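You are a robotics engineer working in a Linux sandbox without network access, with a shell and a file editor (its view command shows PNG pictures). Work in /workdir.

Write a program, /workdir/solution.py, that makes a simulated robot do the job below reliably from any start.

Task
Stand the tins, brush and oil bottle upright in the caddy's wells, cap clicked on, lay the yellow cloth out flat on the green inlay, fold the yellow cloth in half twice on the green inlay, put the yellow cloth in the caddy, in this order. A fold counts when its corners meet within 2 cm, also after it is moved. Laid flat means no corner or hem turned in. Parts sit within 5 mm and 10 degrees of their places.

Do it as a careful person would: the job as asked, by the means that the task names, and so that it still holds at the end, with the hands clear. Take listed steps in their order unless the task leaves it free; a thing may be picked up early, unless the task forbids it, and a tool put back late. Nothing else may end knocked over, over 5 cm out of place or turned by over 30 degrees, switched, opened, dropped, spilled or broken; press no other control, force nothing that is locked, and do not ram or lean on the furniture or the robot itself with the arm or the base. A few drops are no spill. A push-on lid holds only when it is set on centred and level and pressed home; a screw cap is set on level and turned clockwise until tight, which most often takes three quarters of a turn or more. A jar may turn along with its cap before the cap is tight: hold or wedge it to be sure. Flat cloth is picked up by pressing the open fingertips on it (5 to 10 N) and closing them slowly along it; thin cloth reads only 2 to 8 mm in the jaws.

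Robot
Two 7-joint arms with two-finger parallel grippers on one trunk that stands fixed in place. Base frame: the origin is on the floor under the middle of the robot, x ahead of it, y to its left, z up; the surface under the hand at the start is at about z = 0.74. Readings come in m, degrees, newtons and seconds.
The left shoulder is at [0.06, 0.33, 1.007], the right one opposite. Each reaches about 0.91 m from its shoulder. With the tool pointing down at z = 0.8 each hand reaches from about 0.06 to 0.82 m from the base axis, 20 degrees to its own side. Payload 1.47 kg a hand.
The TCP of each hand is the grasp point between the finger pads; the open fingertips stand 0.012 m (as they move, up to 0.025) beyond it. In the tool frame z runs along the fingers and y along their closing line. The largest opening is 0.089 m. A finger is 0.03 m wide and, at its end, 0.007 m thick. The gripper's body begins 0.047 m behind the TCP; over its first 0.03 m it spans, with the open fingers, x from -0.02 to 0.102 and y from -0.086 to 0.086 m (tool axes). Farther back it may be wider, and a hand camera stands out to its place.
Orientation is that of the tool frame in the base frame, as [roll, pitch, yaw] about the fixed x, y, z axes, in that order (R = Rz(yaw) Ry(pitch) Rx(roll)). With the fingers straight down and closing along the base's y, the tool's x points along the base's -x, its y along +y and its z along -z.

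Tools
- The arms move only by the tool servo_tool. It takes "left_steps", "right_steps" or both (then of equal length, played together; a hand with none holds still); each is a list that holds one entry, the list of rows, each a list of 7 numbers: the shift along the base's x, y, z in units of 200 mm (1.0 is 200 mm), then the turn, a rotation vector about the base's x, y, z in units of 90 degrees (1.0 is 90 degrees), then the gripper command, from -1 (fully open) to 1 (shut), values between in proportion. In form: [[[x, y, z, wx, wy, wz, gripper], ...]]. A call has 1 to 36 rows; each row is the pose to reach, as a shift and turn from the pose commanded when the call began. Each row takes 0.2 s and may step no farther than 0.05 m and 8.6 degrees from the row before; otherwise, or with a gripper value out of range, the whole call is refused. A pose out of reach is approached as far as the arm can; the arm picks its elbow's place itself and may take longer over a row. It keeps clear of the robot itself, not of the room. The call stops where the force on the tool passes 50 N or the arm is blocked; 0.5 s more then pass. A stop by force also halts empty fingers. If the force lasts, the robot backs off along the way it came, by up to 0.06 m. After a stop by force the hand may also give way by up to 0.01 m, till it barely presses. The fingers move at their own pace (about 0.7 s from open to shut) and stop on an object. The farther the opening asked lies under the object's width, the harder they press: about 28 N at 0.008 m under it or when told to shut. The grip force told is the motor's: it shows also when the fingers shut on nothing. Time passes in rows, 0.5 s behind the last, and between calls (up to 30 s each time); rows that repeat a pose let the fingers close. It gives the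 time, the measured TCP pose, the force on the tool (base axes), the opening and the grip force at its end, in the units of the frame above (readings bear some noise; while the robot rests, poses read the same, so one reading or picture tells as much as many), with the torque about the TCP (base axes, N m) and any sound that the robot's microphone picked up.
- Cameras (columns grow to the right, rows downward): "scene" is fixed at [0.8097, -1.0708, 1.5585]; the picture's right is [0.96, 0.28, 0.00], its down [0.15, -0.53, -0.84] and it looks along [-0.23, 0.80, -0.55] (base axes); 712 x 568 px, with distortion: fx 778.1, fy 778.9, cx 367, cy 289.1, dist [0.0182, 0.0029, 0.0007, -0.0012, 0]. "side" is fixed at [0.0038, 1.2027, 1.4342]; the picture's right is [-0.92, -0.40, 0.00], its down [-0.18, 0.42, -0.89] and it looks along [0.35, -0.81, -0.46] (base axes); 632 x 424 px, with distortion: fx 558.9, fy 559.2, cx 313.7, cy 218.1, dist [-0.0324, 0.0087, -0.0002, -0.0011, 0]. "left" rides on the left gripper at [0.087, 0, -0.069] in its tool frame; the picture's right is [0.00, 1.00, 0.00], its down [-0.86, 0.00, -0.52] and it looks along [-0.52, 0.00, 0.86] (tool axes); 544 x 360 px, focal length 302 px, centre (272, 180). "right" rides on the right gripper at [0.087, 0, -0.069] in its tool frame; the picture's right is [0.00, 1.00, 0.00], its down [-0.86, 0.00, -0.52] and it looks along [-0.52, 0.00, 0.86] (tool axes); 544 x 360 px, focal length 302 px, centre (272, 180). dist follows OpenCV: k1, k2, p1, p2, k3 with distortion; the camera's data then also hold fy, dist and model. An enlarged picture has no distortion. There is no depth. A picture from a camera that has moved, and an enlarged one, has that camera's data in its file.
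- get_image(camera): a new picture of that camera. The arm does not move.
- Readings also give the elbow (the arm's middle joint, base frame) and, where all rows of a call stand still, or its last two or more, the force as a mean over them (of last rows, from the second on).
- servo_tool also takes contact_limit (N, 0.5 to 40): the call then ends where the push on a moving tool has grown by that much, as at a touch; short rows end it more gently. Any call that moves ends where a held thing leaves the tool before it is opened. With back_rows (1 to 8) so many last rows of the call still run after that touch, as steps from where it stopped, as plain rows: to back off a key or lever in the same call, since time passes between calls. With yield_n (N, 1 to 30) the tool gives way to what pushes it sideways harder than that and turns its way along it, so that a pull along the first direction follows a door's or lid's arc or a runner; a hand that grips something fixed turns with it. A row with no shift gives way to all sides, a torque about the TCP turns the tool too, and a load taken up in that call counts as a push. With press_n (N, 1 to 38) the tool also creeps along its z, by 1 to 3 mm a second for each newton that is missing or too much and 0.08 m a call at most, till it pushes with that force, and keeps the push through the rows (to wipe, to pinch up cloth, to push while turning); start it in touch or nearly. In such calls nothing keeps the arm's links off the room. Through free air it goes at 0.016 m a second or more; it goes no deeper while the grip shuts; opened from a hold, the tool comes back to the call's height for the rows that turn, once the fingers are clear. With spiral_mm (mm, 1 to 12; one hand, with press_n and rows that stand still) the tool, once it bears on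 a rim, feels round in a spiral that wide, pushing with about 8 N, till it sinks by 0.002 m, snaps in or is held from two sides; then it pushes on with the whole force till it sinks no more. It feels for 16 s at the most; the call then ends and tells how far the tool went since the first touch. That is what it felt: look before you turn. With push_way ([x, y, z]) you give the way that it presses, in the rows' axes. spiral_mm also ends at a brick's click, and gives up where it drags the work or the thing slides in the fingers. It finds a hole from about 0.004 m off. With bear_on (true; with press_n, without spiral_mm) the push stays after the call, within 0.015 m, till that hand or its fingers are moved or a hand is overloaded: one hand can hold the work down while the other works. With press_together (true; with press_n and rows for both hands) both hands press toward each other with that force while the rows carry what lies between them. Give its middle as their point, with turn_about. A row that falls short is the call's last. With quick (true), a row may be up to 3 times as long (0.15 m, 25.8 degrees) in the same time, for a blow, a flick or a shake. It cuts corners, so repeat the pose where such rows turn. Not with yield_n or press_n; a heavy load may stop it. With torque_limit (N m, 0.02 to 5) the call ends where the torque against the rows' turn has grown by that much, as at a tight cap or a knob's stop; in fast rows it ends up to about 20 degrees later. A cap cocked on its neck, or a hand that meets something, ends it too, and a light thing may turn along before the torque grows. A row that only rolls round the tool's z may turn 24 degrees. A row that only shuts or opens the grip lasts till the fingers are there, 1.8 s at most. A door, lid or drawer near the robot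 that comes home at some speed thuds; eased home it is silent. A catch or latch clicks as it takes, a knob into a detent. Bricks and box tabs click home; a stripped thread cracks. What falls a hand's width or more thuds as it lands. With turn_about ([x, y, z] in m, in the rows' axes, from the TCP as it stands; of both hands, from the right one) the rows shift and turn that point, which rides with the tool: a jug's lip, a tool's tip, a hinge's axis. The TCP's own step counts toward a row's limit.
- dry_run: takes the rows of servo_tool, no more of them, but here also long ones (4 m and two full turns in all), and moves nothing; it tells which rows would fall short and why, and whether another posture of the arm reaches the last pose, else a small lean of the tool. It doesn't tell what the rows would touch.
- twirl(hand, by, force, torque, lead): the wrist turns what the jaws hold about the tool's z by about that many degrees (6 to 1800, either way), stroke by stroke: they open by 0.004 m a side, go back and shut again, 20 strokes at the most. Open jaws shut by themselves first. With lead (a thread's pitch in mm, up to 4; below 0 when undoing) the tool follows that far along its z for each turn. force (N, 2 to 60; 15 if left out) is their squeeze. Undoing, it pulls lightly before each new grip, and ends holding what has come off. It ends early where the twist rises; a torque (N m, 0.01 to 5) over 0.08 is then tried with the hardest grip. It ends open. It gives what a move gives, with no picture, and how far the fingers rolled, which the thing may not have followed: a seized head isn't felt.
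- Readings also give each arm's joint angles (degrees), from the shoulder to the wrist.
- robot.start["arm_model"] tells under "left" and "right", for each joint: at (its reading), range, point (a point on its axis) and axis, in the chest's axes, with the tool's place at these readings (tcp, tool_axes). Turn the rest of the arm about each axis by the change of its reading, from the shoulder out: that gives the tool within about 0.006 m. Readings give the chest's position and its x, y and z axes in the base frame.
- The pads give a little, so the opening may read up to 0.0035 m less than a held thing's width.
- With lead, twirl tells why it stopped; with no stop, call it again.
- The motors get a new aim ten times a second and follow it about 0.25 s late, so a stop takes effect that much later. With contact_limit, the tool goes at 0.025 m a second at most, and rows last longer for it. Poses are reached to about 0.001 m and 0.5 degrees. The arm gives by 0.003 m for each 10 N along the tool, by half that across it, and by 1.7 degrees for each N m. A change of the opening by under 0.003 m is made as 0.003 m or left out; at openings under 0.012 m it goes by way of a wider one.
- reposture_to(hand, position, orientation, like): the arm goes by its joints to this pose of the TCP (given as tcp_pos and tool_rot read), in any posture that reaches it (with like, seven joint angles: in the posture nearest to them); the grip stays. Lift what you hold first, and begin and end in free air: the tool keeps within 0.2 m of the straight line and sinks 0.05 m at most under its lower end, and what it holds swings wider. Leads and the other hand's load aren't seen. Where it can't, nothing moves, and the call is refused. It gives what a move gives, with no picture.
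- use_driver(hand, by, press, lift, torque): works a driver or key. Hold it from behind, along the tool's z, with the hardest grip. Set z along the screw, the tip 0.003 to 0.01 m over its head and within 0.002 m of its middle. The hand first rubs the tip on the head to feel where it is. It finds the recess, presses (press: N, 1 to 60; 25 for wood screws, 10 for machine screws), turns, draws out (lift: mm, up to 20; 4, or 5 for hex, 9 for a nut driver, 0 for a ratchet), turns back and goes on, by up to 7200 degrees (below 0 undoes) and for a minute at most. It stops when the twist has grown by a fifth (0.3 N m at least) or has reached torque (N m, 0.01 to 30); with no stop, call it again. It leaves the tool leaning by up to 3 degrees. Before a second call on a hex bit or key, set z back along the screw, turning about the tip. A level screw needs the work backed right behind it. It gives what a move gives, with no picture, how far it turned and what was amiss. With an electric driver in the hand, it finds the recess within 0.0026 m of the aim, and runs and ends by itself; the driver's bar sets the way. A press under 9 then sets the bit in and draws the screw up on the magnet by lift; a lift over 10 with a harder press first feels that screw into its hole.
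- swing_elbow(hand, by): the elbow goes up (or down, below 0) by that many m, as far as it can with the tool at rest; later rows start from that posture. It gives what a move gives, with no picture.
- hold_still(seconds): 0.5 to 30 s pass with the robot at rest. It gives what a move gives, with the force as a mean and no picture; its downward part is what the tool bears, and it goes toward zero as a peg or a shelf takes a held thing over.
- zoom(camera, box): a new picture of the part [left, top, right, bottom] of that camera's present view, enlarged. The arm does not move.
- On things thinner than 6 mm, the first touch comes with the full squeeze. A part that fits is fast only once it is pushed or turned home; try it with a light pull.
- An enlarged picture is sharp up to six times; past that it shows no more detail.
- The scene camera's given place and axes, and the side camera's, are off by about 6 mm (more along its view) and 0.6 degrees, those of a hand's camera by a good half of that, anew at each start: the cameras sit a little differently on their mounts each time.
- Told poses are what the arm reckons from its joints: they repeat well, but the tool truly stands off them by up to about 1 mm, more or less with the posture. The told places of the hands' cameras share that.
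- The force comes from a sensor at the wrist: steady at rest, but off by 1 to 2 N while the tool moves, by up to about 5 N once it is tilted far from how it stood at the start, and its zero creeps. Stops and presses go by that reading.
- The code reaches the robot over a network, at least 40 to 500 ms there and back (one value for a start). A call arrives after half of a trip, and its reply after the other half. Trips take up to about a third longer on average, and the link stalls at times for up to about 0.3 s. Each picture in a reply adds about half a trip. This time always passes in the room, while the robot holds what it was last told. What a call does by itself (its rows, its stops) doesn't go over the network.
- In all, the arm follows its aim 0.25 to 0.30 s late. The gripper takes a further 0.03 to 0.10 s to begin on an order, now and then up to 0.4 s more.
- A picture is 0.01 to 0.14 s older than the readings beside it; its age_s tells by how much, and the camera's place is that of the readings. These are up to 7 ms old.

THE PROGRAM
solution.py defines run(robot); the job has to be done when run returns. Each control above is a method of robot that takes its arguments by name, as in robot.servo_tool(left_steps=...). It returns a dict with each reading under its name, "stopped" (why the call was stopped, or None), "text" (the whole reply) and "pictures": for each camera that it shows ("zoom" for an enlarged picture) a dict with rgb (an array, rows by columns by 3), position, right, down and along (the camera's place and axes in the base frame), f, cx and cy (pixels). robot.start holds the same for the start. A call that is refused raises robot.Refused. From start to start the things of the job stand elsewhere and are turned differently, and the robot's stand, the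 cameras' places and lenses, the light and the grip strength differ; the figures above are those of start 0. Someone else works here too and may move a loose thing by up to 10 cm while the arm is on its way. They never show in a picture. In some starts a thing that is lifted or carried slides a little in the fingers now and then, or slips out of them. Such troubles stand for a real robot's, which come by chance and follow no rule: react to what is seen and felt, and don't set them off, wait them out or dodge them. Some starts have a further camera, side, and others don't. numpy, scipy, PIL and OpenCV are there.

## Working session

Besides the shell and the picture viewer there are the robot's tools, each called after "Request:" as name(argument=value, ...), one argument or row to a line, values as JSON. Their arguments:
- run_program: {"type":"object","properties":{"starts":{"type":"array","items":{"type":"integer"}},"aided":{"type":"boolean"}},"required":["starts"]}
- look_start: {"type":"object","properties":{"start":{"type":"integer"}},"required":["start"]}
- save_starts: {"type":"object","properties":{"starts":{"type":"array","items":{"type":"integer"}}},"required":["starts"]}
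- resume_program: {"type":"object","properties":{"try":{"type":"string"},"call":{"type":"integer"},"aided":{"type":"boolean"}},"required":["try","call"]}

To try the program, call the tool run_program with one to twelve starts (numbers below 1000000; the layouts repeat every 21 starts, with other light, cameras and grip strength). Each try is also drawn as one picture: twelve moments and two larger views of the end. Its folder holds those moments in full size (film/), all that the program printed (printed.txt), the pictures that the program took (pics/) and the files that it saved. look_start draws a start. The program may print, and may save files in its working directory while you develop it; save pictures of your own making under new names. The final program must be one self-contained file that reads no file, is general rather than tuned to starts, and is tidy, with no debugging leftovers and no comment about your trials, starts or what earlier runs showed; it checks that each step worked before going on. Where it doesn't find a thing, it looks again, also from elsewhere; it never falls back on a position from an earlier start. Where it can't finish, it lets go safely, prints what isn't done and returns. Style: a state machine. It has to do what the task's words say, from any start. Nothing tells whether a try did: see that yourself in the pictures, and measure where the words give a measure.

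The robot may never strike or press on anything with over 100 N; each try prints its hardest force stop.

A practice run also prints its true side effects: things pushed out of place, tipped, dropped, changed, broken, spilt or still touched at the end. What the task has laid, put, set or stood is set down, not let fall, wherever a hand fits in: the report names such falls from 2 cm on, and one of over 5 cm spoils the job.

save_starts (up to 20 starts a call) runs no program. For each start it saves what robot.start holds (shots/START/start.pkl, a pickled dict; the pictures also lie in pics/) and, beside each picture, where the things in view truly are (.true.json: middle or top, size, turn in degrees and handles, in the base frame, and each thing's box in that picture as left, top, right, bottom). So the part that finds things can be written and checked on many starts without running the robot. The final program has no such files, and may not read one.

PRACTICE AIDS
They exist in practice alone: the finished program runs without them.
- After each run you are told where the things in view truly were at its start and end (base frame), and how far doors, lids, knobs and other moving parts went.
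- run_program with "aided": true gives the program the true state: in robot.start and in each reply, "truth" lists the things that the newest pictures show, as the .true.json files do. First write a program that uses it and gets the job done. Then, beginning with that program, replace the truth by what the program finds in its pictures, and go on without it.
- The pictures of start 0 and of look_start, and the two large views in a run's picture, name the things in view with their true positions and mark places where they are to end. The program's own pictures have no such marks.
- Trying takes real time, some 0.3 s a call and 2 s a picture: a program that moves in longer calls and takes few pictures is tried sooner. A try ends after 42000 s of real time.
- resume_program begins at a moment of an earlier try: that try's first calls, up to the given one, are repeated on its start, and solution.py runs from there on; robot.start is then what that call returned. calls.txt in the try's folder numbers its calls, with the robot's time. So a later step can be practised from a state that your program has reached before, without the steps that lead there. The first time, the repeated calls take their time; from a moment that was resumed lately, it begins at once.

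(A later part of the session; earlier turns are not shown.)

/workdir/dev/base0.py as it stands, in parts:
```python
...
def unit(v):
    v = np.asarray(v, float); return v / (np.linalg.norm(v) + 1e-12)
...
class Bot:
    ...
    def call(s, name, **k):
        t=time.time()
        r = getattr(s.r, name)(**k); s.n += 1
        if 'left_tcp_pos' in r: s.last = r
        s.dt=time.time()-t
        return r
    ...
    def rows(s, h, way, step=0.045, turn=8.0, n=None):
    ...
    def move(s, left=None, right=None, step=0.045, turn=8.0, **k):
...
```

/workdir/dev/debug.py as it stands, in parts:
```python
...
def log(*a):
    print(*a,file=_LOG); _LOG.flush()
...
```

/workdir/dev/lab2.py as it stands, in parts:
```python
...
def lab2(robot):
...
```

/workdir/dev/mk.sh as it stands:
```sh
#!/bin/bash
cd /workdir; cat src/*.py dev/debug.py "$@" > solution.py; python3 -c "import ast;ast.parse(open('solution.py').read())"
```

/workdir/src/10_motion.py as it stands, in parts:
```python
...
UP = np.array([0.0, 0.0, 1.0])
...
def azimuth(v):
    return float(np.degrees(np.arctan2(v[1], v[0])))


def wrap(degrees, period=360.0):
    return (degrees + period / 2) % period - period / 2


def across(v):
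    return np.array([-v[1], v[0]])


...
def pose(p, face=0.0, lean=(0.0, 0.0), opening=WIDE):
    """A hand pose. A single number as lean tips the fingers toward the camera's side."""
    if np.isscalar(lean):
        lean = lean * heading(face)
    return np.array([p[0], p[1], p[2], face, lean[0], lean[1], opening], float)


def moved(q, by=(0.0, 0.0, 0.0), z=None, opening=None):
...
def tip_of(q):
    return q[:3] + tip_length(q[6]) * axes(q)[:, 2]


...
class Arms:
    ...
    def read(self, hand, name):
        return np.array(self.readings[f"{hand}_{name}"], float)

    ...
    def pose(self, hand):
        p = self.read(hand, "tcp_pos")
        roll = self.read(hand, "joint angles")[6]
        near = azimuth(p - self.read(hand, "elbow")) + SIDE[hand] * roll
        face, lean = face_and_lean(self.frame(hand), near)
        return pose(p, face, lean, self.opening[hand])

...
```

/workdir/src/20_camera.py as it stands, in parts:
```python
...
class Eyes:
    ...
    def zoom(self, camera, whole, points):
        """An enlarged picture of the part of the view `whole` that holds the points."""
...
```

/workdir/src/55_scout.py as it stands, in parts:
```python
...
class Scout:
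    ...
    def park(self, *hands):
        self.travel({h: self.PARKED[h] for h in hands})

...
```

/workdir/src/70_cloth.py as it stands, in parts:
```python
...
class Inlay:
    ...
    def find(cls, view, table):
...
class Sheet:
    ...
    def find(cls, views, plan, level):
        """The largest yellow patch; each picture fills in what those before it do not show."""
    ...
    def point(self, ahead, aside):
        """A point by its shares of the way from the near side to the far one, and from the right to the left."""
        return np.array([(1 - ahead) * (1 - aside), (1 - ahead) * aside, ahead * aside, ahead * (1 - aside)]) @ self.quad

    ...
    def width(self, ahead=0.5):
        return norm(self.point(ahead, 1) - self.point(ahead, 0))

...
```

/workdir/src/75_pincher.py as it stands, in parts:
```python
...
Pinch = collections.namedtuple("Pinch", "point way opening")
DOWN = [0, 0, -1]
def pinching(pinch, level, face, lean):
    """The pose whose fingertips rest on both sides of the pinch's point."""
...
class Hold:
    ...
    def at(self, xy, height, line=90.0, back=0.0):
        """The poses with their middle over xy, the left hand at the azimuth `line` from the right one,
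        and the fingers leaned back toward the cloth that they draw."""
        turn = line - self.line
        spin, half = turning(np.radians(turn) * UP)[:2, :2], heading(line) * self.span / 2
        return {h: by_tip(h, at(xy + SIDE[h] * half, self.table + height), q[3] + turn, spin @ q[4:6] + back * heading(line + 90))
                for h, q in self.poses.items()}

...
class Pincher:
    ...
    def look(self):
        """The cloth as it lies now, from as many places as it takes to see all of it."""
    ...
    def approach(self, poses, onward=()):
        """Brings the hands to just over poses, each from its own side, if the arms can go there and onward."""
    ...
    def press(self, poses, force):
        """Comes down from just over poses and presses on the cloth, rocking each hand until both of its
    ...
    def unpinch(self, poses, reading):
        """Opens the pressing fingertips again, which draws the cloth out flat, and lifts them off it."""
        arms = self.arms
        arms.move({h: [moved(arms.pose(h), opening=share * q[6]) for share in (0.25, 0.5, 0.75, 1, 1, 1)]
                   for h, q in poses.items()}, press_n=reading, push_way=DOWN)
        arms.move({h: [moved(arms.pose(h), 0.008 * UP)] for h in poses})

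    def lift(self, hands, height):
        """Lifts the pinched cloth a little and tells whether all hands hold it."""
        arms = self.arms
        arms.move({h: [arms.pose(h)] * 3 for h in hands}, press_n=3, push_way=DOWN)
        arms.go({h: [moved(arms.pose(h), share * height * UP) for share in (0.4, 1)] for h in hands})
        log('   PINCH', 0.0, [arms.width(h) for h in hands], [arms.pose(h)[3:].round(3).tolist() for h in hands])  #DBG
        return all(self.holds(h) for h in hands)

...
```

```bash
cd /workdir && cat src/55_scout.py; grep -h "PINCH" runs/079_start1[0-3]/log.txt | head -30 | cut -c1-80; for d in runs/079_start{10,12,13,14,17,8,9}; do grep -n "===== fold_cloth" $d/log.txt | tail -2| tr '\n' ' '; grep ORDER $d/log.txt; done
```

```text
# ----------------------------------------------------------------------------
# Looking about with the hands' cameras
# ----------------------------------------------------------------------------

class Scout:
    PARKED = {"left": pose((0.36, 0.38, 1.08)), "right": pose((0.36, -0.38, 1.08))}
    LOOKOUTS = (((0.55, -0.27), 90), ((0.47, -0.2), 0), ((0.42, -0.33), -90),
                ((0.5, 0.0), 60), ((0.72, -0.3), 0), ((0.7, 0.0), 20))
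    MOUNTING = (0.003, 0.003, 0.006, 0.006, 0.006, 0.006)

    def __init__(self, arms, eyes, room):
        self.arms, self.eyes, self.room = arms, eyes, room

    def way_to(self, goals, height=0.11, via=None):
        """The stations that take one or both hands to poses, over the top of everything on the table."""
        def raised(q):
            return moved(q, UP * max(0, self.room.table + height - lowest(q)))

        starts = {h: self.arms.pose(h) for h in goals}
        stations = [{h: raised(poses[h]) for h in goals} for poses in (starts, via, goals) if poses]
        stations[0] = {h: drawn_in(h, q) for h, q in stations[0].items()}
        way = stations[:1] * 2 if any(stations[0][h][2] > starts[h][2] + 0.005 for h in goals) else []
        for a, b in zip(stations, stations[1:]):
            count = max(int(max(norm(b[h][:3] - a[h][:3]) / 0.13, norm(b[h][3:6] - a[h][3:6]) / 40)) + 1 for h in goals)
            way += [{h: drawn_in(h, raised(a[h] + (b[h] - a[h]) * k / count)) for h in goals} for k in range(1, count)]
            way += [b]
        if any(stations[-1][h][2] > goals[h][2] for h in goals):
            way += [stations[-1], goals]
        return way

    def travel(self, goals, height=0.11):
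        self.arms.go(by_hand(self.way_to(goals, height)))
        for hand, q in goals.items():
            if q[6] == WIDE and lowest(q) > self.room.table + 0.25 and self.arms.is_wound_up(hand):
                self.arms.reposture(hand)

    def park(self, *hands):
        self.travel({h: self.PARKED[h] for h in hands})

    def view_of(self, hand, target, distance, slants=(0, -15, -30), faces=range(-135, 136, 15)):
        """Goes to the handiest pose that looks at the target and takes a picture; None if there is none."""
        now, options = self.arms.pose(hand), []
        for (rank, slant), face in itertools.product(enumerate(slants), faces):
            q = viewing(target, distance, wrap(face), slant)
            q[2] += max(0, self.room.table + 0.105 - lowest(q))
            options.append((strain(hand, q) + rank + abs(q[3] - now[3]) / 400 + abs(q[3]) / 300, q))
        for _, q in sorted((o for o in options if o[0] < np.inf), key=lambda o: o[0])[:3]:
            try:
                self.travel({hand: q})
            except Trouble:
                continue
            return self.eyes.look(hand)
        return None

    def lookout(self, k):
        xy, face = self.LOOKOUTS[k]
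        return self.view_of("right", at(xy, self.room.table), 0.48, (0,), (face, face / 2))

    def find_caddy(self):
        """Looks until the caddy shows; returns it with the picture."""
        for k in range(len(self.LOOKOUTS)):
            view = self.lookout(k)
            caddy = view and Caddy.find(view, self.room.table, self.room.stowed)
            if caddy:
                return caddy, view
        raise Trouble("the caddy was not found")

    def measure_caddy(self):
        """Measures the caddy's place from several sides; the first time, also the table's height
        and the right camera's mounting error."""
        room = self.room
        caddy, first = self.find_caddy()
        views = [self.view_of("right", caddy.point(0, -0.07), 0.27, slants, faces)
                 for slants, faces in (((31, 15), (130, 110)), ((0,), (0,)), ((31, 15), (-130, -110)))]
        views = [first] + [view for view in views if view]
        known = "right" in self.eyes.correction
        spread = None if known else (0.014, 0.014, 0.008, 0.05) + self.MOUNTING
        caddy, share, correction = caddy.fit(views, 0.014, room.stowed, spread)
        log('   caddy', caddy.top, caddy.yaw, share, correction)  #DBG
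        if share < 0.5 or len(views) < 3:
            raise Trouble("the views of the caddy do not agree")
        room.set_caddy(caddy)
        if not known:
            room.table = caddy.top[2] - caddy.HEIGHT
            self.adjust("right", correction, first)

    def calibrate_left(self):
        """Learns the left camera's mounting error from views of the caddy."""
        caddy = self.room.caddy
        faces = outward("left", caddy.top) + np.array([0, -15, 15])
        views = [self.view_of("left", caddy.point(0, 0.03), distance, (-20, -30, -40, -50), faces)
                 for distance in (0.45, 0.3)]
        views = [view for view in views if view]
        if views:
            _, share, correction = caddy.fit(views, 0.014, self.room.stowed, (0.0002,) * 4 + self.MOUNTING)
            log('   left', len(views), share, correction)  #DBG
            if share > 0.3:
                return self.adjust("left", correction, views[0])
        raise Trouble("the left camera does not find the caddy where the right one did")

    def adjust(self, hand, correction, view):
        """Keeps a camera's mounting error, and the colour that it gives the table beside the caddy."""
        caddy = self.room.caddy
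        beside = np.array([caddy.point(x, y, -caddy.HEIGHT) for x in (-0.2, -0.17, -0.145, 0.145, 0.17, 0.2)
                           for y in np.linspace(-0.12, 0.12, 13)])
        self.eyes.grey[hand] = np.median(view.sample(view.rgb, beside[view.sees(beside)]), axis=0)
        self.eyes.correction[hand] = correction

    def caddy_stands(self, view, least=0.45, slack=0.003):
        """Whether the picture shows the caddy where it was measured."""
        caddy, share, _ = self.room.caddy.fit([view], 0.004, self.room.stowed)
        log('   caddy check', np.round((caddy.top - self.room.caddy.top) * 1000, 1), round(caddy.yaw - self.room.caddy.yaw, 2), round(share, 2))  #DBG
        return share > least and norm(caddy.top - self.room.caddy.top) < slack
   PINCH 0.0 [0.0053, 0.0019] [[11.803, 0.577, -3.251, 0.0], [91.8, 3.698, 0.116
   PINCH 0.0 [0.0024, 0.0103] [[-32.797, 1.251, 1.573, 0.0], [34.993, -1.68, 1.8
   PINCH 0.0 [0.0024, 0.0024] [[-89.898, 1.0, -0.198, 0.0], [100.196, 1.522, 0.5
   PINCH 0.0 [0.0024, 0.0024] [[-89.398, -0.603, 0.294, 0.0], [90.1, -0.1, -0.0,
   PINCH 0.0 [0.0065, 0.0113] [[0.6, -18.299, -0.192, 0.0], [0.7, -0.098, -0.201
   PINCH 0.0 [0.0103, 0.0113] [[1.078, -18.024, 1.015, 0.0], [1.068, 12.203, -0.
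   PINCH 0.0 [0.0065, 0.0115] [[-0.944, -18.184, 1.169, 0.0], [-0.915, 5.795, -0
   PINCH 0.0 [0.0108, 0.0043] [[6.52, -18.038, -1.575, 0.0], [6.596, -0.474, 2.3
   PINCH 0.0 [0.0031, 0.0113] [[11.889, -11.763, -2.376, 0.0], [11.91, -5.83, -1
   PINCH 0.0 [0.0036, 0.0043] [[7.084, -17.676, -2.099, 0.0], [6.901, -0.274, -0
   PINCH 0.0 [0.0091, 0.0043] [[6.258, -17.889, -1.086, 0.0], [6.0, 0.152, -0.48
   PINCH 0.0 [0.0036, 0.0067] [[11.321, -11.532, -2.51, 0.0], [10.874, -5.986, -
   PINCH 0.0 [0.0101, 0.0113] [[7.016, -18.052, -2.319, 0.0], [6.7, -0.076, -0.2
   PINCH 0.0 [0.0036, 0.0041] [[3.312, -17.839, 0.131, 0.0], [3.406, 12.021, 1.7
   PINCH 0.0 [0.0028, 0.0024] [[-41.503, 2.509, 2.987, 0.0], [-68.401, 0.707, 0.
   PINCH 0.0 [0.0024, 0.0028] [[-11.096, -0.583, -1.414, 0.0], [25.417, 22.407, 
   PINCH 0.0 [0.0024, 0.0028] [[86.2, -1.796, 0.119, 0.0], [90.109, -2.601, 0.39
   PINCH 0.0 [0.0024, 0.0032] [[-87.1, 1.498, 0.076, 0.0], [-82.796, 2.406, 0.10
   PINCH 0.0 [0.0021, 0.0028] [[-86.501, -1.491, -0.191, 0.0], [-80.605, -3.026,
   PINCH 0.0 [0.0024, 0.0024] [[8.747, 11.935, 1.338, 0.0], [9.796, 0.571, -2.13
   PINCH 0.0 [0.0028, 0.0024] [[-4.203, 0.219, -1.119, 0.0], [24.421, 38.127, 16
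   PINCH 0.0 [0.0024, 0.0024] [[-92.001, -0.307, -0.189, 0.0], [88.3, 0.097, -0.
   PINCH 0.0 [0.0035, 0.0046] [[-0.869, -17.901, 0.078, 0.0], [-0.715, 5.896, -0
   PINCH 0.0 [0.0105, 0.0049] [[1.353, -17.902, -0.132, 0.0], [1.284, 18.098, 0.
   PINCH 0.0 [0.0024, 0.0049] [[4.852, -17.96, -1.234, 0.0], [4.816, 6.053, 0.81
   PINCH 0.0 [0.0035, 0.0053] [[7.696, -17.86, -2.998, 0.0], [7.501, -0.021, -0.
   PINCH 0.0 [0.0109, 0.0115] [[3.988, -18.038, -3.001, 0.0], [3.7, 0.087, 0.206
   PINCH 0.0 [0.0047, 0.0036] [[-56.7, 0.112, 0.193, 0.0], [-67.399, -5.184, 17.
   PINCH 0.0 [0.0117, 0.0023] [[-105.699, -0.647, 0.286, 0.0], [41.602, 1.452, -
   PINCH 0.0 [0.0023, 0.0023] [[-11.101, 0.21, 1.589, 0.0], [39.188, 3.503, 5.04
210:===== fold_cloth None 125 255:===== fold_cloth_again None 150    ORDER [np.int64(2), np.int64(1), np.int64(0), np.int64(3)] [[339.0, -135.0, 741.0], [338.0, -128.0, 742.0], [333.0, 166.0, 741.0], [337.0, 162.0, 741.0]]
500:===== fold_cloth None 288 548:===== fold_cloth_again None 314    ORDER [np.int64(3), np.int64(0), np.int64(1), np.int64(2)] [[383.0, -125.0, 741.0], [383.0, -124.0, 752.0], [398.0, 160.0, 760.0], [388.0, 169.0, 746.0]]
674:===== fold_cloth None 391 722:===== fold_cloth_again None 417    ORDER [np.int64(3), np.int64(0), np.int64(1), np.int64(2)] [[442.0, -17.0, 752.0], [440.0, -21.0, 757.0], [451.0, 253.0, 764.0], [440.0, 273.0, 741.0]]
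252:===== fold_cloth None 146 303:===== fold_cloth_again None 173    ORDER [np.int64(3), np.int64(0), np.int64(1), np.int64(2)] [[389.0, -80.0, 741.0], [387.0, -77.0, 746.0], [390.0, 212.0, 757.0], [385.0, 220.0, 741.0]]
320:===== fold_cloth None 183 354:===== fold_cloth_again None 205    ORDER [np.int64(2), np.int64(1), np.int64(0), np.int64(3)] [[338.0, -83.0, 741.0], [336.0, -78.0, 741.0], [334.0, 214.0, 755.0], [345.0, 204.0, 742.0]]
374:===== fold_cloth None 216 409:===== fold_cloth_again None 237    ORDER [np.int64(1), np.int64(2), np.int64(3), np.int64(0)] [[389.0, -31.0, 741.0], [390.0, -33.0, 742.0], [383.0, 260.0, 742.0], [385.0, 268.0, 741.0]]
143:===== fold_cloth None 88 179:===== fold_cloth_again None 110    ORDER [np.int64(2), np.int64(1), np.int64(0), np.int64(3)] [[336.0, -82.0, 741.0], [336.0, -76.0, 742.0], [331.0, 217.0, 742.0], [335.0, 216.0, 741.0]]
```

```bash
cd /workdir && cat > dev/m24.py <<'EOF'
def cs(F):
    F.arms.call('get_image',camera='scene'); return np.array(TRUTH['yellow cloth']['own_corners'])*1000
def trial(F,v,t,n):
    A=F.arms; table=F.room.table; S=F.look(); lo,up,lup,llo=v['order']
    a,b=S.point(1,0.5),S.point(0,0.5); line=unit(a-b); aside=across(line); w=t.get('w',0.056); b=b+t.get('dy',0)*aside
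    q=pinching(Pinch(b+t.get('inset',0.018)*line,azimuth(aside),w),table,azimuth(line)+180,-t.get('lean',0))
    F.scout.park('left'); F.approach({'right':q}); c0=cs(F); ims=[]; log('RES',t,(c0[[lo,up,lup,llo]]-[*(b*1000),741]).round().tolist())
    def shot(tag):
        V=F.eyes.look('right'); m=at(b,tip_of(A.pose('right'))[2]+0.012)
        Z=F.eyes.zoom('right',V,np.array([m+(0,s*0.036,z) for s in (-1,1) for z in (-0.016,0.022)]))
        d=(np.array(TRUTH['yellow cloth']['own_corners'])*1000-c0)[[lo,up,lup,llo],:2]@aside*[1,1,-1,-1]
        s=f"{tag} w{A.width('right')*1000:.1f} g{A.read('right','finger_force'):.0f} {d.round().astype(int).tolist()}"; log('RES  ',s)
        im=cv2.resize(np.ascontiguousarray(Z.rgb[::-1,::-1,::-1]),(480,318),interpolation=cv2.INTER_AREA); cv2.putText(im,s,(5,20),0,0.55,(255,255,255),1); ims.append(im)
    reading=F.press({'right':q},t.get('f',4.5)); P=dict(press_n=reading,push_way=DOWN); shot('press')
    for o in t.get('steps',(0.036,0.024,0.018,0.013,0.009,0.0)):
        k=max(2,int((A.opening['right']-o)/0.006))
        A.move({'right':[moved(A.pose('right'),opening=A.opening['right']+(o-A.opening['right'])*i/k) for i in (*range(1,k+1),k)]},**P); shot(f'{o*1000:.0f}')
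    if A.read('right','finger_force')<16: A.move({'right':[moved(A.pose('right'),opening=o) for o in (0.007,0,0)]})
    F.lift(['right'],0.02); shot('lift')
    A.move({'right':[moved(A.pose('right'),-0.017*UP)]}); A.move({'right':[A.pose('right')]*3},**P)
    F.unpinch({'right':moved(q,opening=w+0.006)},reading); shot('open')
    A.move({'right':[moved(A.pose('right'),0.04*UP)]})
    while len(ims)%3: ims.append(ims[0]*0)
    cv2.imwrite(f'pinch{n}.png',np.vstack([np.hstack(ims[k:k+3]) for k in range(0,len(ims),3)]))
def run(robot):
    v,J,A,F=lab2(robot)
    for n,t in enumerate(v['trials']): trial(F,v,t,n)
EOF
echo "dict(run='079_start9',call=110,order=[2,1,0,3],trials=[{},{}])" > dev/jobs.txt; : > dev/variant.txt; dev/mk.sh dev/lab2.py dev/m24.py; sed -n 108,112p runs/079_start9/calls.txt | cut -c1-200; grep -n "^#11[01] " runs/079_start9/log.txt | cut -c1-150
```

```text
108 215.3 s get_image
109 216.9 s servo_tool
110 217.1 s get_image
111 217.6 s get_image
112 217.9 s get_image
176:#110 get_image t=None real1 {'camera': 'left'}
180:#111 get_image t=None real1 {'camera': 'scene'}
```

Request:
resume_program(
  try="079_start9",
  call=110,
  aided=true,
)

```text
start 9: the program ran to its end; ended at 320 s after 91 calls; force stops 0; side effects: none; picture: runs/080_start9/film.png
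truly, at the start (base frame, m): polish tin middle [0.358, -0.185, 0.762], turned -168.0 degrees; wax tin middle [0.33, -0.364, 0.762], turned 113.0 degrees; oil bottle middle [0.333, -0.301, 0.782], turned 73.0 degrees; dusting brush middle [0.463, -0.07, 0.748], turned 13.0 degrees; black bottle cap middle [0.326, -0.44, 0.749], turned 136.0 degrees; yellow cloth middle [0.486, 0.041, 0.757], its own corners [[0.405, 0.061, 0.741], [0.372, 0.008, 0.762], [0.581, -0.027, 0.741], [0.606, 0.154, 0.742]], 31% lying open; green inlay top [0.588, 0.227, 0.74], turned -90.0 degrees; caddy top [0.548, -0.238, 0.745], turned -90.0 degrees; caddy middle [0.548, -0.27, 0.753], turned -90.0 degrees
truly, at the end (base frame, m): polish tin middle [0.358, -0.185, 0.762], turned -168.0 degrees; wax tin middle [0.33, -0.364, 0.762], turned 113.0 degrees; oil bottle middle [0.333, -0.301, 0.782], turned 73.0 degrees; dusting brush middle [0.546, -0.433, 0.748], turned -88.0 degrees; black bottle cap middle [0.326, -0.44, 0.749], turned 136.0 degrees; yellow cloth middle [0.432, 0.076, 0.743], its own corners [[0.332, 0.222, 0.741], [0.325, -0.057, 0.741], [0.334, -0.073, 0.741], [0.34, 0.221, 0.741]], 50% lying open; green inlay top [0.588, 0.227, 0.74], turned -90.0 degrees; caddy top [0.548, -0.238, 0.745], turned -90.0 degrees; blue t-shirt middle [0.495, 0.382, 0.762], its own corners (two of the hem, then the upper outer ends) [[0.444, 0.359, 0.743], [0.499, 0.388, 0.742], [0.527, 0.32, 0.741], [0.451, 0.497, 0.741]], the middle of its top edge [0.54, 0.417, 0.742], 22% lying open; caddy middle [0.548, -0.27, 0.753], turned -90.0 degrees
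```

```bash
cd /workdir && grep RES runs/080_start9/log.txt; ls runs/080_start9
```

```text
RES {} [[8.0, -151.0, 0.0], [4.0, -144.0, 0.0], [2.0, 148.0, 0.0], [7.0, 145.0, 0.0]]
RES   press w55.2 g1 [0, 1, 0, 1]
RES   36 w34.5 g1 [11, 12, 10, 10]
RES   24 w22.8 g0 [19, 21, 16, 16]
RES   18 w17.7 g1 [22, 24, 18, 18]
RES   13 w13.2 g3 [22, 27, 19, 19]
RES   9 w12.3 g13 [22, 27, 20, 19]
RES   0 w11.1 g29 [22, 28, 21, 19]
RES   lift w11.1 g28 [22, 30, 21, 19]
RES   open w61.5 g0 [4, 12, 2, -1]
RES {} [[6.0, -148.0, 0.0], [-2.0, -133.0, 1.0], [1.0, 145.0, 0.0], [9.0, 145.0, 0.0]]
RES   press w55.5 g1 [1, 2, 0, 1]
RES   36 w33.9 g1 [12, 13, 9, 9]
RES   24 w22.8 g1 [19, 21, 16, 16]
RES   18 w17.7 g1 [20, 21, 18, 18]
RES   13 w13.5 g2 [20, 22, 17, 18]
RES   9 w12.3 g12 [20, 22, 17, 18]
RES   0 w11.1 g28 [20, 22, 17, 18]
RES   lift w11.1 g28 [19, 21, 15, 15]
RES   open w61.5 g0 [2, 3, -4, -3]
calls.txt
film
film.png
k00_look.pkl
k01_look.pkl
log.txt
pics
pinch0.png
pinch1.png
printed.txt
solution.py
```

View /workdir/runs/080_start9/pinch0.png

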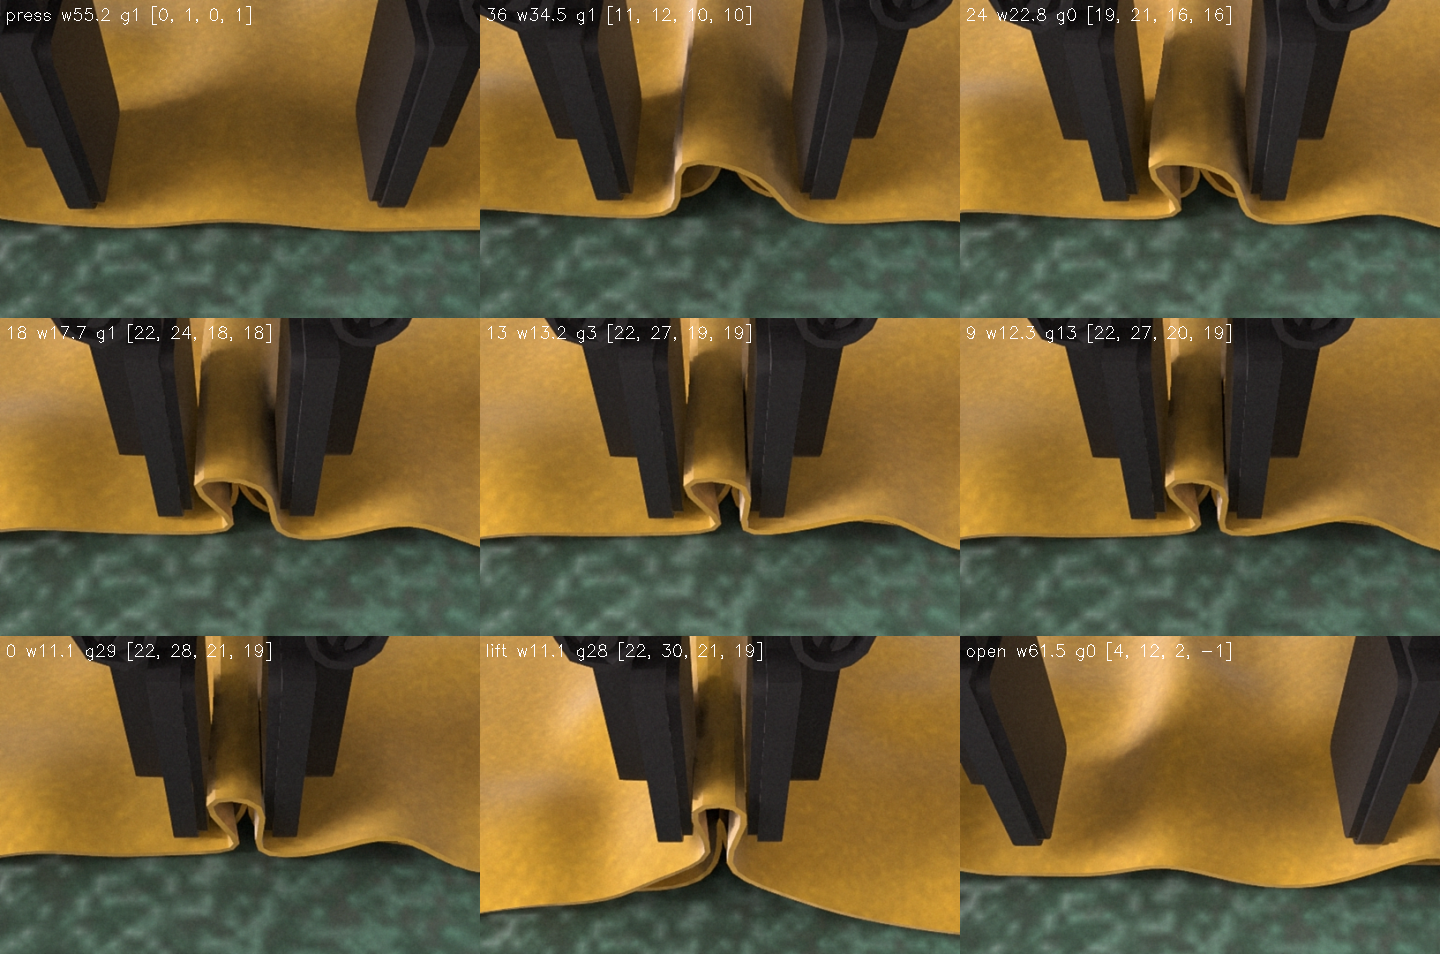

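View /workdir/runs/080_start9/pinch1.png

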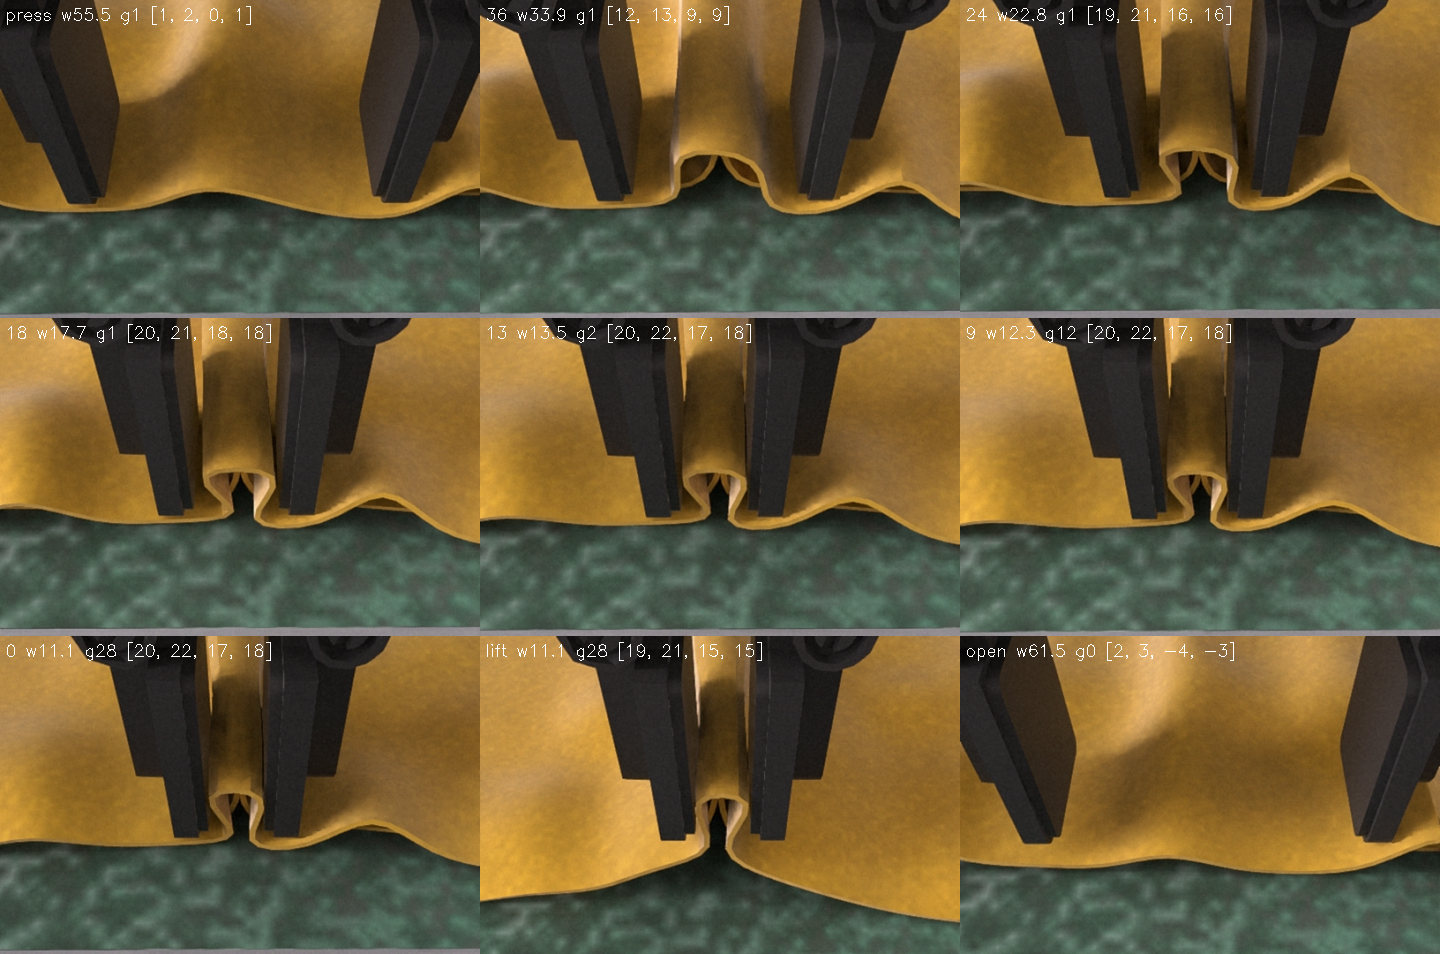

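```bash
cd /workdir && python3 - <<'EOF'
import glob,re
from collections import defaultdict
W=defaultdict(list)
for d in sorted(glob.glob('runs/07[89]_*')+glob.glob('runs/061_*')):
    st=None; first=True
    for l in open(d+'/log.txt'):
        t=l.split()
        if not t: continue
        if t[0]=='=====': st=t[1]; first=True
        if st in('fold_cloth','stow_cloth') and l.startswith('#') and ' n11 ' in l and 'press_n' in l:
            W[st].append([round(1000*float(x),1) for x in re.findall(r' w(0\.\d+)',l)])
for k,v in W.items(): print(k,v)
EOF
ls runs/079_start9/pics | tail -20; cat shots/0/*true.json | python3 -c "
import sys,re
s=sys.stdin.read(); i=s.find('yellow cloth'); print(s[i-50:i+900])"
```

```text
fold_cloth [[3.9, 2.3], [3.6, 5.7], [2.3, 2.3], [12.0, 8.4], [4.9, 4.0], [4.0, 4.3], [2.2, 2.2], [10.4, 4.4], [2.2, 2.2], [9.6, 5.2], [2.3, 2.3], [4.4, 10.8], [2.3, 2.3], [8.0, 4.8], [2.9, 2.5], [4.0, 9.7], [2.5, 2.5], [5.0, 4.7], [2.5, 2.5], [4.3, 10.1], [2.5, 2.5], [3.6, 4.0], [2.3, 2.3], [8.8, 4.4], [6.4, 2.3], [4.4, 3.6], [3.6, 3.1], [4.1, 2.4], [2.4, 2.1], [2.4, 2.4], [2.5, 2.5], [2.5, 2.5], [2.5, 4.0], [2.5, 2.5], [2.5, 2.5], [2.4, 2.4], [2.4, 2.4], [2.5, 2.5], [2.5, 2.5], [2.3, 2.3], [2.3, 2.3], [2.2, 2.2], [4.8, 2.2], [2.2, 2.2], [2.4, 2.4], [2.4, 2.4], [2.3, 2.3], [2.3, 2.3], [4.7, 5.1], [2.5, 2.5], [2.4, 2.4], [2.5, 2.5], [2.3, 2.3], [2.3, 2.3], [2.4, 2.4]]
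stow_cloth [[3.6], [11.2], [7.1], [7.6], [3.6], [3.9], [10.3], [10.8], [10.1], [11.2]]
388_scene.json
388_scene.png
403_scene.json
403_scene.png
405_scene.json
405_scene.png
408_scene.json
408_scene.png
416_left.json
416_left.png
417_zoom.json
417_zoom.png
418_scene.json
418_scene.png
432_scene.json
432_scene.png
434_scene.json
434_scene.png
437_scene.json
437_scene.png
cat: 'shots/0/*true.json': No such file or directory
```

```bash
cd /workdir && cat > dev/m25.py <<'EOF'
def cs(F):
    F.arms.call('get_image',camera='scene'); return np.array(TRUTH['yellow cloth']['own_corners'])*1000
def trial(F,v,S,t,n):
    A=F.arms; table=F.room.table; lo,up,lup,llo=v['order']; side=t['side']; h='right' if side==0 else 'left'
    line=unit(S.point(0.5,1-side)-S.point(0.5,side)); aside=unit(S.point(1,side)-S.point(0,side)); w=t.get('w',0.056); b=S.point(0,side)+t['x']*aside
    q=pinching(Pinch(b+t.get('inset',0.018)*line,azimuth(aside),w),table,wrap(azimuth(line)+180),0)
    F.scout.park('left' if h=='right' else 'right'); F.approach({h:q}); c0=cs(F); ims=[]; log('RES',t)
    def shot(tag):
        V=F.eyes.look(h); m=at(b,tip_of(A.pose(h))[2]+0.012)
        Z=F.eyes.zoom(h,V,np.array([m+(s*0.036,0,z) for s in (-1,1) for z in (-0.016,0.022)]))
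        d=(np.array(TRUTH['yellow cloth']['own_corners'])*1000-c0)[[[lo,up],[llo,lup]][side],:2]@aside
        s=f"{tag} w{A.width(h)*1000:.1f} g{A.read(h,'finger_force'):.0f} {d.round().astype(int).tolist()}"; log('RES  ',s)
        im=cv2.resize(np.ascontiguousarray(Z.rgb[::-1,::-1,::-1]),(360,238),interpolation=cv2.INTER_AREA); cv2.putText(im,s,(5,20),0,0.55,(255,255,255),1); ims.append(im)
    reading=F.press({h:q},t.get('f',4.5)); P=dict(press_n=reading,push_way=DOWN)
    for o in t.get('steps',(0.024,0.013,0.0)):
        k=max(2,int((A.opening[h]-o)/0.006))
        A.move({h:[moved(A.pose(h),opening=A.opening[h]+(o-A.opening[h])*i/k) for i in (*range(1,k+1),k)]},**P); shot(f'{o*1000:.0f}')
    if A.read(h,'finger_force')<16: A.move({h:[moved(A.pose(h),opening=o) for o in (0.007,0,0)]})
    F.lift([h],0.02); shot('lift')
    A.move({h:[moved(A.pose(h),-0.017*UP)]}); A.move({h:[A.pose(h)]*3},**P)
    F.unpinch({h:moved(q,opening=w+0.006)},reading)
    A.move({h:[moved(A.pose(h),0.04*UP)]})
    return np.hstack(ims)
def run(robot):
    v,J,A,F=lab2(robot); S=F.look(); rows=[]
    for n,t in enumerate(v['trials']):
        rows.append(trial(F,v,S,t,n)); cv2.imwrite('pinch.png',np.vstack(rows))
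EOF
echo "dict(run='079_start9',call=110,order=[2,1,0,3],trials=[dict(side=0,x=0.06),dict(side=1,x=0.066),dict(side=0,x=0.125,w=0.062),dict(side=1,x=0.131,w=0.044)])" > dev/jobs.txt; : > dev/variant.txt; dev/mk.sh dev/lab2.py dev/m25.py
```

```text
(no output)
```

Request:
resume_program(
  try="079_start9",
  call=110,
  aided=true,
)

```text
start 9: the program ran to its end; ended at 363 s after 113 calls; force stops 0; side effects: none; picture: runs/081_start9/film.png
truly, at the start (base frame, m): polish tin middle [0.358, -0.185, 0.762], turned -168.0 degrees; wax tin middle [0.33, -0.364, 0.762], turned 113.0 degrees; oil bottle middle [0.333, -0.301, 0.782], turned 73.0 degrees; dusting brush middle [0.463, -0.07, 0.748], turned 13.0 degrees; black bottle cap middle [0.326, -0.44, 0.749], turned 136.0 degrees; yellow cloth middle [0.486, 0.041, 0.757], its own corners [[0.405, 0.061, 0.741], [0.372, 0.008, 0.762], [0.581, -0.027, 0.741], [0.606, 0.154, 0.742]], 31% lying open; green inlay top [0.588, 0.227, 0.74], turned -90.0 degrees; caddy top [0.548, -0.238, 0.745], turned -90.0 degrees; caddy middle [0.548, -0.27, 0.753], turned -90.0 degrees
truly, at the end (base frame, m): polish tin middle [0.358, -0.185, 0.762], turned -168.0 degrees; wax tin middle [0.33, -0.364, 0.762], turned 113.0 degrees; oil bottle middle [0.333, -0.301, 0.782], turned 73.0 degrees; dusting brush middle [0.546, -0.433, 0.748], turned -88.0 degrees; black bottle cap middle [0.326, -0.44, 0.749], turned 136.0 degrees; yellow cloth middle [0.433, 0.075, 0.743], its own corners [[0.329, 0.217, 0.743], [0.346, -0.073, 0.743], [0.345, -0.08, 0.741], [0.332, 0.212, 0.742]], 49% lying open; green inlay top [0.588, 0.227, 0.74], turned -90.0 degrees; caddy top [0.548, -0.238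, 0.745], turned -90.0 degrees; blue t-shirt middle [0.495, 0.382, 0.762], its own corners (two of the hem, then the upper outer ends) [[0.444, 0.359, 0.743], [0.499, 0.388, 0.742], [0.527, 0.32, 0.741], [0.451, 0.497, 0.741]], the middle of its top edge [0.54, 0.417, 0.742], 22% lying open; caddy middle [0.548, -0.27, 0.753], turned -90.0 degrees
```

```bash
cd /workdir && grep RES runs/081_start9/log.txt
```

```text
RES {'side': 0, 'x': 0.06}
RES   24 w23.1 g0 [18, 17]
RES   13 w12.3 g3 [18, 21]
RES   0 w6.3 g3 [13, 25]
RES   lift w3.9 g28 [17, 33]
RES {'side': 1, 'x': 0.066}
RES   24 w22.8 g0 [20, 19]
RES   13 w13.2 g3 [19, 23]
RES   0 w10.8 g27 [20, 25]
RES   lift w10.8 g27 [16, 25]
RES {'side': 0, 'x': 0.125, 'w': 0.062}
RES   24 w22.8 g1 [25, 23]
RES   13 w13.5 g3 [24, 21]
RES   0 w11.1 g26 [23, 21]
RES   lift w10.8 g26 [22, 20]
RES {'side': 1, 'x': 0.131, 'w': 0.044}
RES   24 w22.5 g1 [-3, 8]
RES   13 w12.0 g1 [-3, 11]
RES   0 w3.9 g28 [2, 16]
RES   lift w3.9 g28 [3, 15]
```

View /workdir/runs/081_start9/pinch.png

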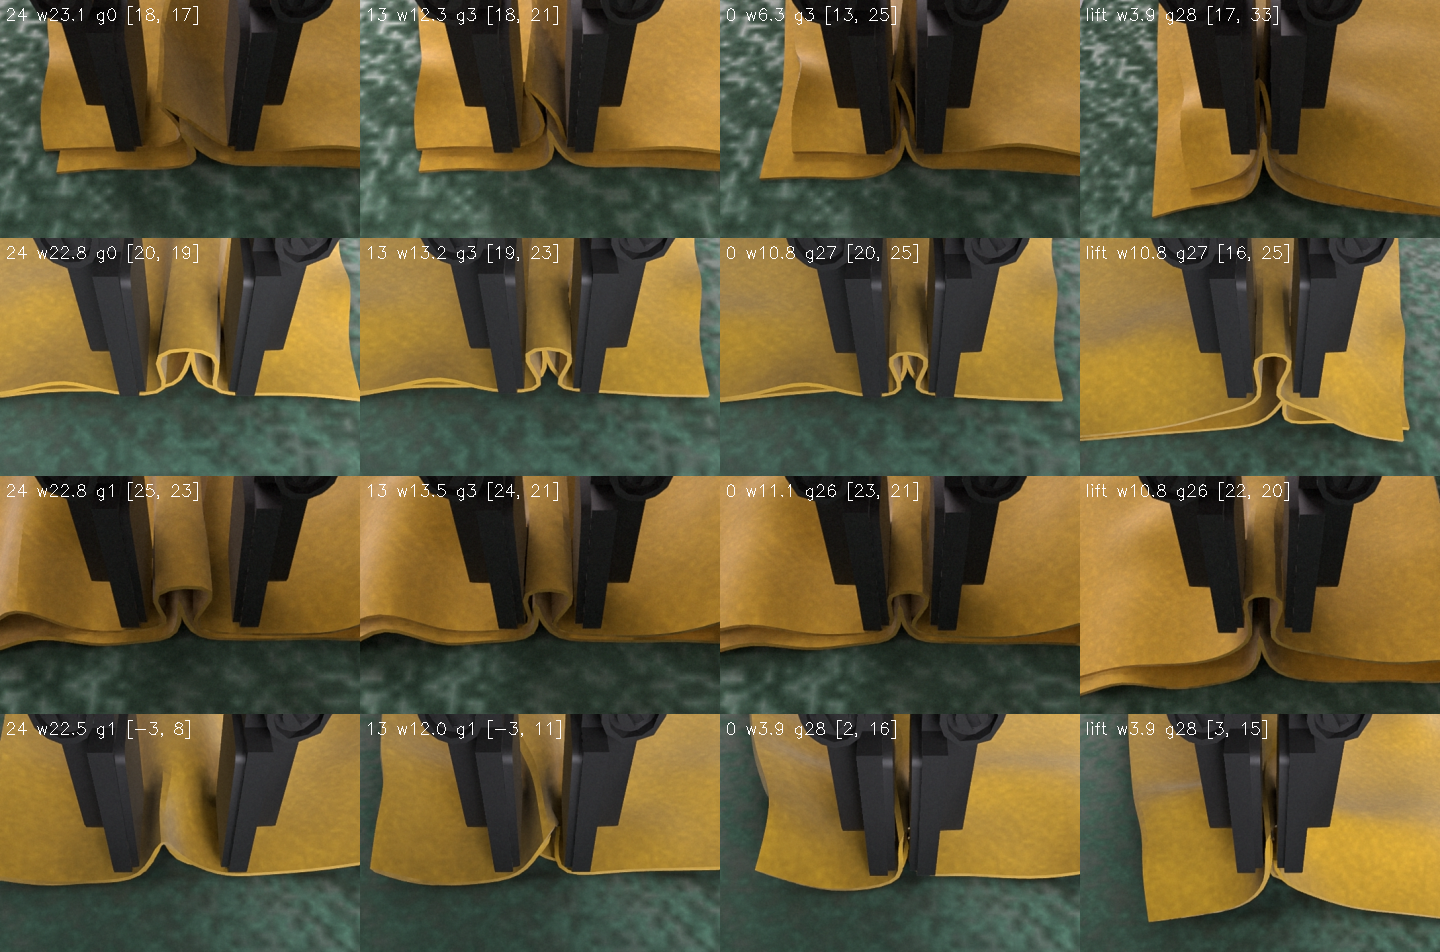

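```bash
cd /workdir && for d in runs/06[2-9]* runs/07[0-7]*; do echo "## $d $(grep -h '^JOB' $d/log.txt | cut -c1-260)"; grep -h "RES\|^TRY" $d/log.txt | cut -c1-170 | head -${N:-3}; done 2>/dev/null | head -80
```

```text
## runs/062_start7 JOB None
## runs/063_start22 JOB None
## runs/064_start7 JOB {'run': '061_start7', 'call': 435, 'do': 'lvl', 'aim': 0.018, 'lean': 35, 'ins': (0.026, 0.026)}
## runs/065_start7 JOB {'run': '061_start7', 'call': 435, 'tests': [{}, {'rows': 8}, {'f': 5}, {'side': 1}, {'f': 16}]}
## runs/066_start7 JOB {'run': '061_start7', 'call': 435, 'tests': [{}, {'rows': 8}, {'f': 5}, {'side': 1}, {'f': 16}]}
TRY {'w': 0.07, 'f': 10, 'rows': 2, 'side': 0, 'dx': 0.018, 'lean': 6}
   RES 0.06 0.0588 dy right(low,top) left(low,top) [9, 8, -4, -4] dx [-3, -3, -1, -1] z 0.7648
   RES 0.05 0.0491 dy right(low,top) left(low,top) [14, 13, -7, -7] dx [-6, -5, -3, -2] z 0.7665
## runs/067_start7 JOB {'run': '061_start7', 'call': 435, 'f': 5, 'shut': ((0.012, 0), (0, 0))}
TRY [[0.0, -18.0, -0.0], [0.0, 12.0, 0.0]]
   RES 20 [0.0192, 0.0189] [0.9, 0.4] dy R(low,top) L(low,top) [28, 28, -24, -24] dx [-2, -2, 1, 1]
   RES 0.012 [0.012, 0.0112] [1.7, 0.7] dy R(low,top) L(low,top) [31, 31, -27, -27] dx [-2, -1, 2, 2]
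## runs/068_start7 JOB {'run': '061_start7', 'call': 435, 'f': 4, 'w': 0.05, 'shut': ((0.012, 0), (0, 0))}
TRY [[0.0, -18.0, -0.0], [0.0, 12.0, 0.0]]
   RES 20 [0.0196, 0.0196] [0.2, 0.3] dy R(low,top) L(low,top) [16, 16, -14, -13] dx [-1, -1, 2, 2]
   RES 0.012 [0.0116, 0.012] [2.1, 2.4] dy R(low,top) L(low,top) [19, 19, -14, -14] dx [-1, -1, 2, 3]
## runs/069_start7 JOB {'run': '061_start7', 'call': 435, 'do': 's', 'sf': 5}
RES tray True
## runs/070_start7 JOB {'run': '061_start7', 'call': 435, 'tests': [{'f': 6}, {'f': 6, 'secs': 7, 'dx': 0.012, 'dy': 0.012}, {'f': 20, 'secs': 4}]}
TRY 6 2 0.006 0.006 None 0
TRY 6 7 0.012 0.012 None 0
TRY 20 4 0.006 0.006 None 0
## runs/071_start7 JOB {'run': '061_start7', 'call': 435, 'do': 'job', 'folds': 1}
## runs/072_start7 JOB {'run': '061_start7', 'call': 435, 'do': 'smooth'}
## runs/073_start7 JOB {'run': '061_start7', 'call': 435, 'aim': -0.005, 'ops': [('close', 8), ('cycle', 0.016), ('cycle', 0.016), ('fcycle', 0.016, 3), ('twist', 15), ('fcycle', 0.016, 1), ('roll', 15), ('fcycle', 0.016, 1), ('re', 0.003), ('re', 0.006), ('re', 0.009)]}
## runs/074_start7 JOB {'run': '061_start7', 'call': 435, 'aim': 0.0, 'ops': [('close', 8), ('re', 0.003), ('re', 0.006), ('re', -0.003), ('re', -0.006), ('re', 0)]}
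## runs/075_start7 JOB {'run': '061_start7', 'call': 435, 'aim': -0.005, 'ops': [('close', 8), ('cycle', 0.016), ('cycle', 0.016), ('fcycle', 0.016, 3), ('twist', 15), ('fcycle', 0.016, 1), ('roll', 15), ('fcycle', 0.016, 1), ('re', 0.003), ('re', 0.006), ('re', 0.009)]}
   RES ('close', 8) [11.2, 11.6] [27, 28] dy [21, 22, -18, -19] dx [0, 0, 1, 1]
   RES ('cycle', 0.016) [11.2, 11.6] [28, 28] dy [20, 22, -17, -19] dx [0, 0, 1, 0]
   RES ('cycle', 0.016) [10.8, 11.6] [28, 28] dy [19, 22, -17, -19] dx [0, -1, 1, 1]
## runs/076_start7 JOB {'run': '061_start7', 'call': 435, 'aim': 0.0, 'ops': [('close', 8), ('re', 0.003), ('re', 0.006), ('re', -0.003), ('re', -0.006), ('re', 0)]}
   RES ('close', 8) [10.8, 11.6] [25, 26] dy [21, 23, -18, -18] dx [1, 1, 2, 2]
   RES open [56.0, 56.0] [0, 0] dy [1, 3, -1, -1] dx [-1, 0, 3, 3]
   RES ('re', 0.003) [3.2, 8.1] [27, 3] dy [20, 29, -18, -24] dx [2, 2, 3, 2]
## runs/077_start7 JOB {'run': '061_start7', 'call': 435, 'trials': [(0.086, 0), (0.086, -0.003), (0.049, 0), (0.049, -0.003), (0.064, 0), (0.064, -0.003), (0.075, 0), (0.075, -0.003), (0.056, 0, 20), (0.056, -0.003, 20), (0.04, 0), (0.04, -0.003)]}
   RES 0.086 0 [] [4.0, 9.6] [28, 27] dy [35, 37, -35, -35] before: dy [1, 0, 0, 1] dx [0, 0, 1, 1]
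   RES 0.086 -0.003 [] [4.4, 4.8] [28, 28] dy [37, 47, -38, -40] before: dy [11, 11, -9, -8] dx [1, 3, 3, 3]
   RES 0.049 0 [] [11.2, 6.0] [28, 5] dy [18, 19, -21, -21] before: dy [20, 28, -16, -18] dx [1, 2, 4, 5]
```

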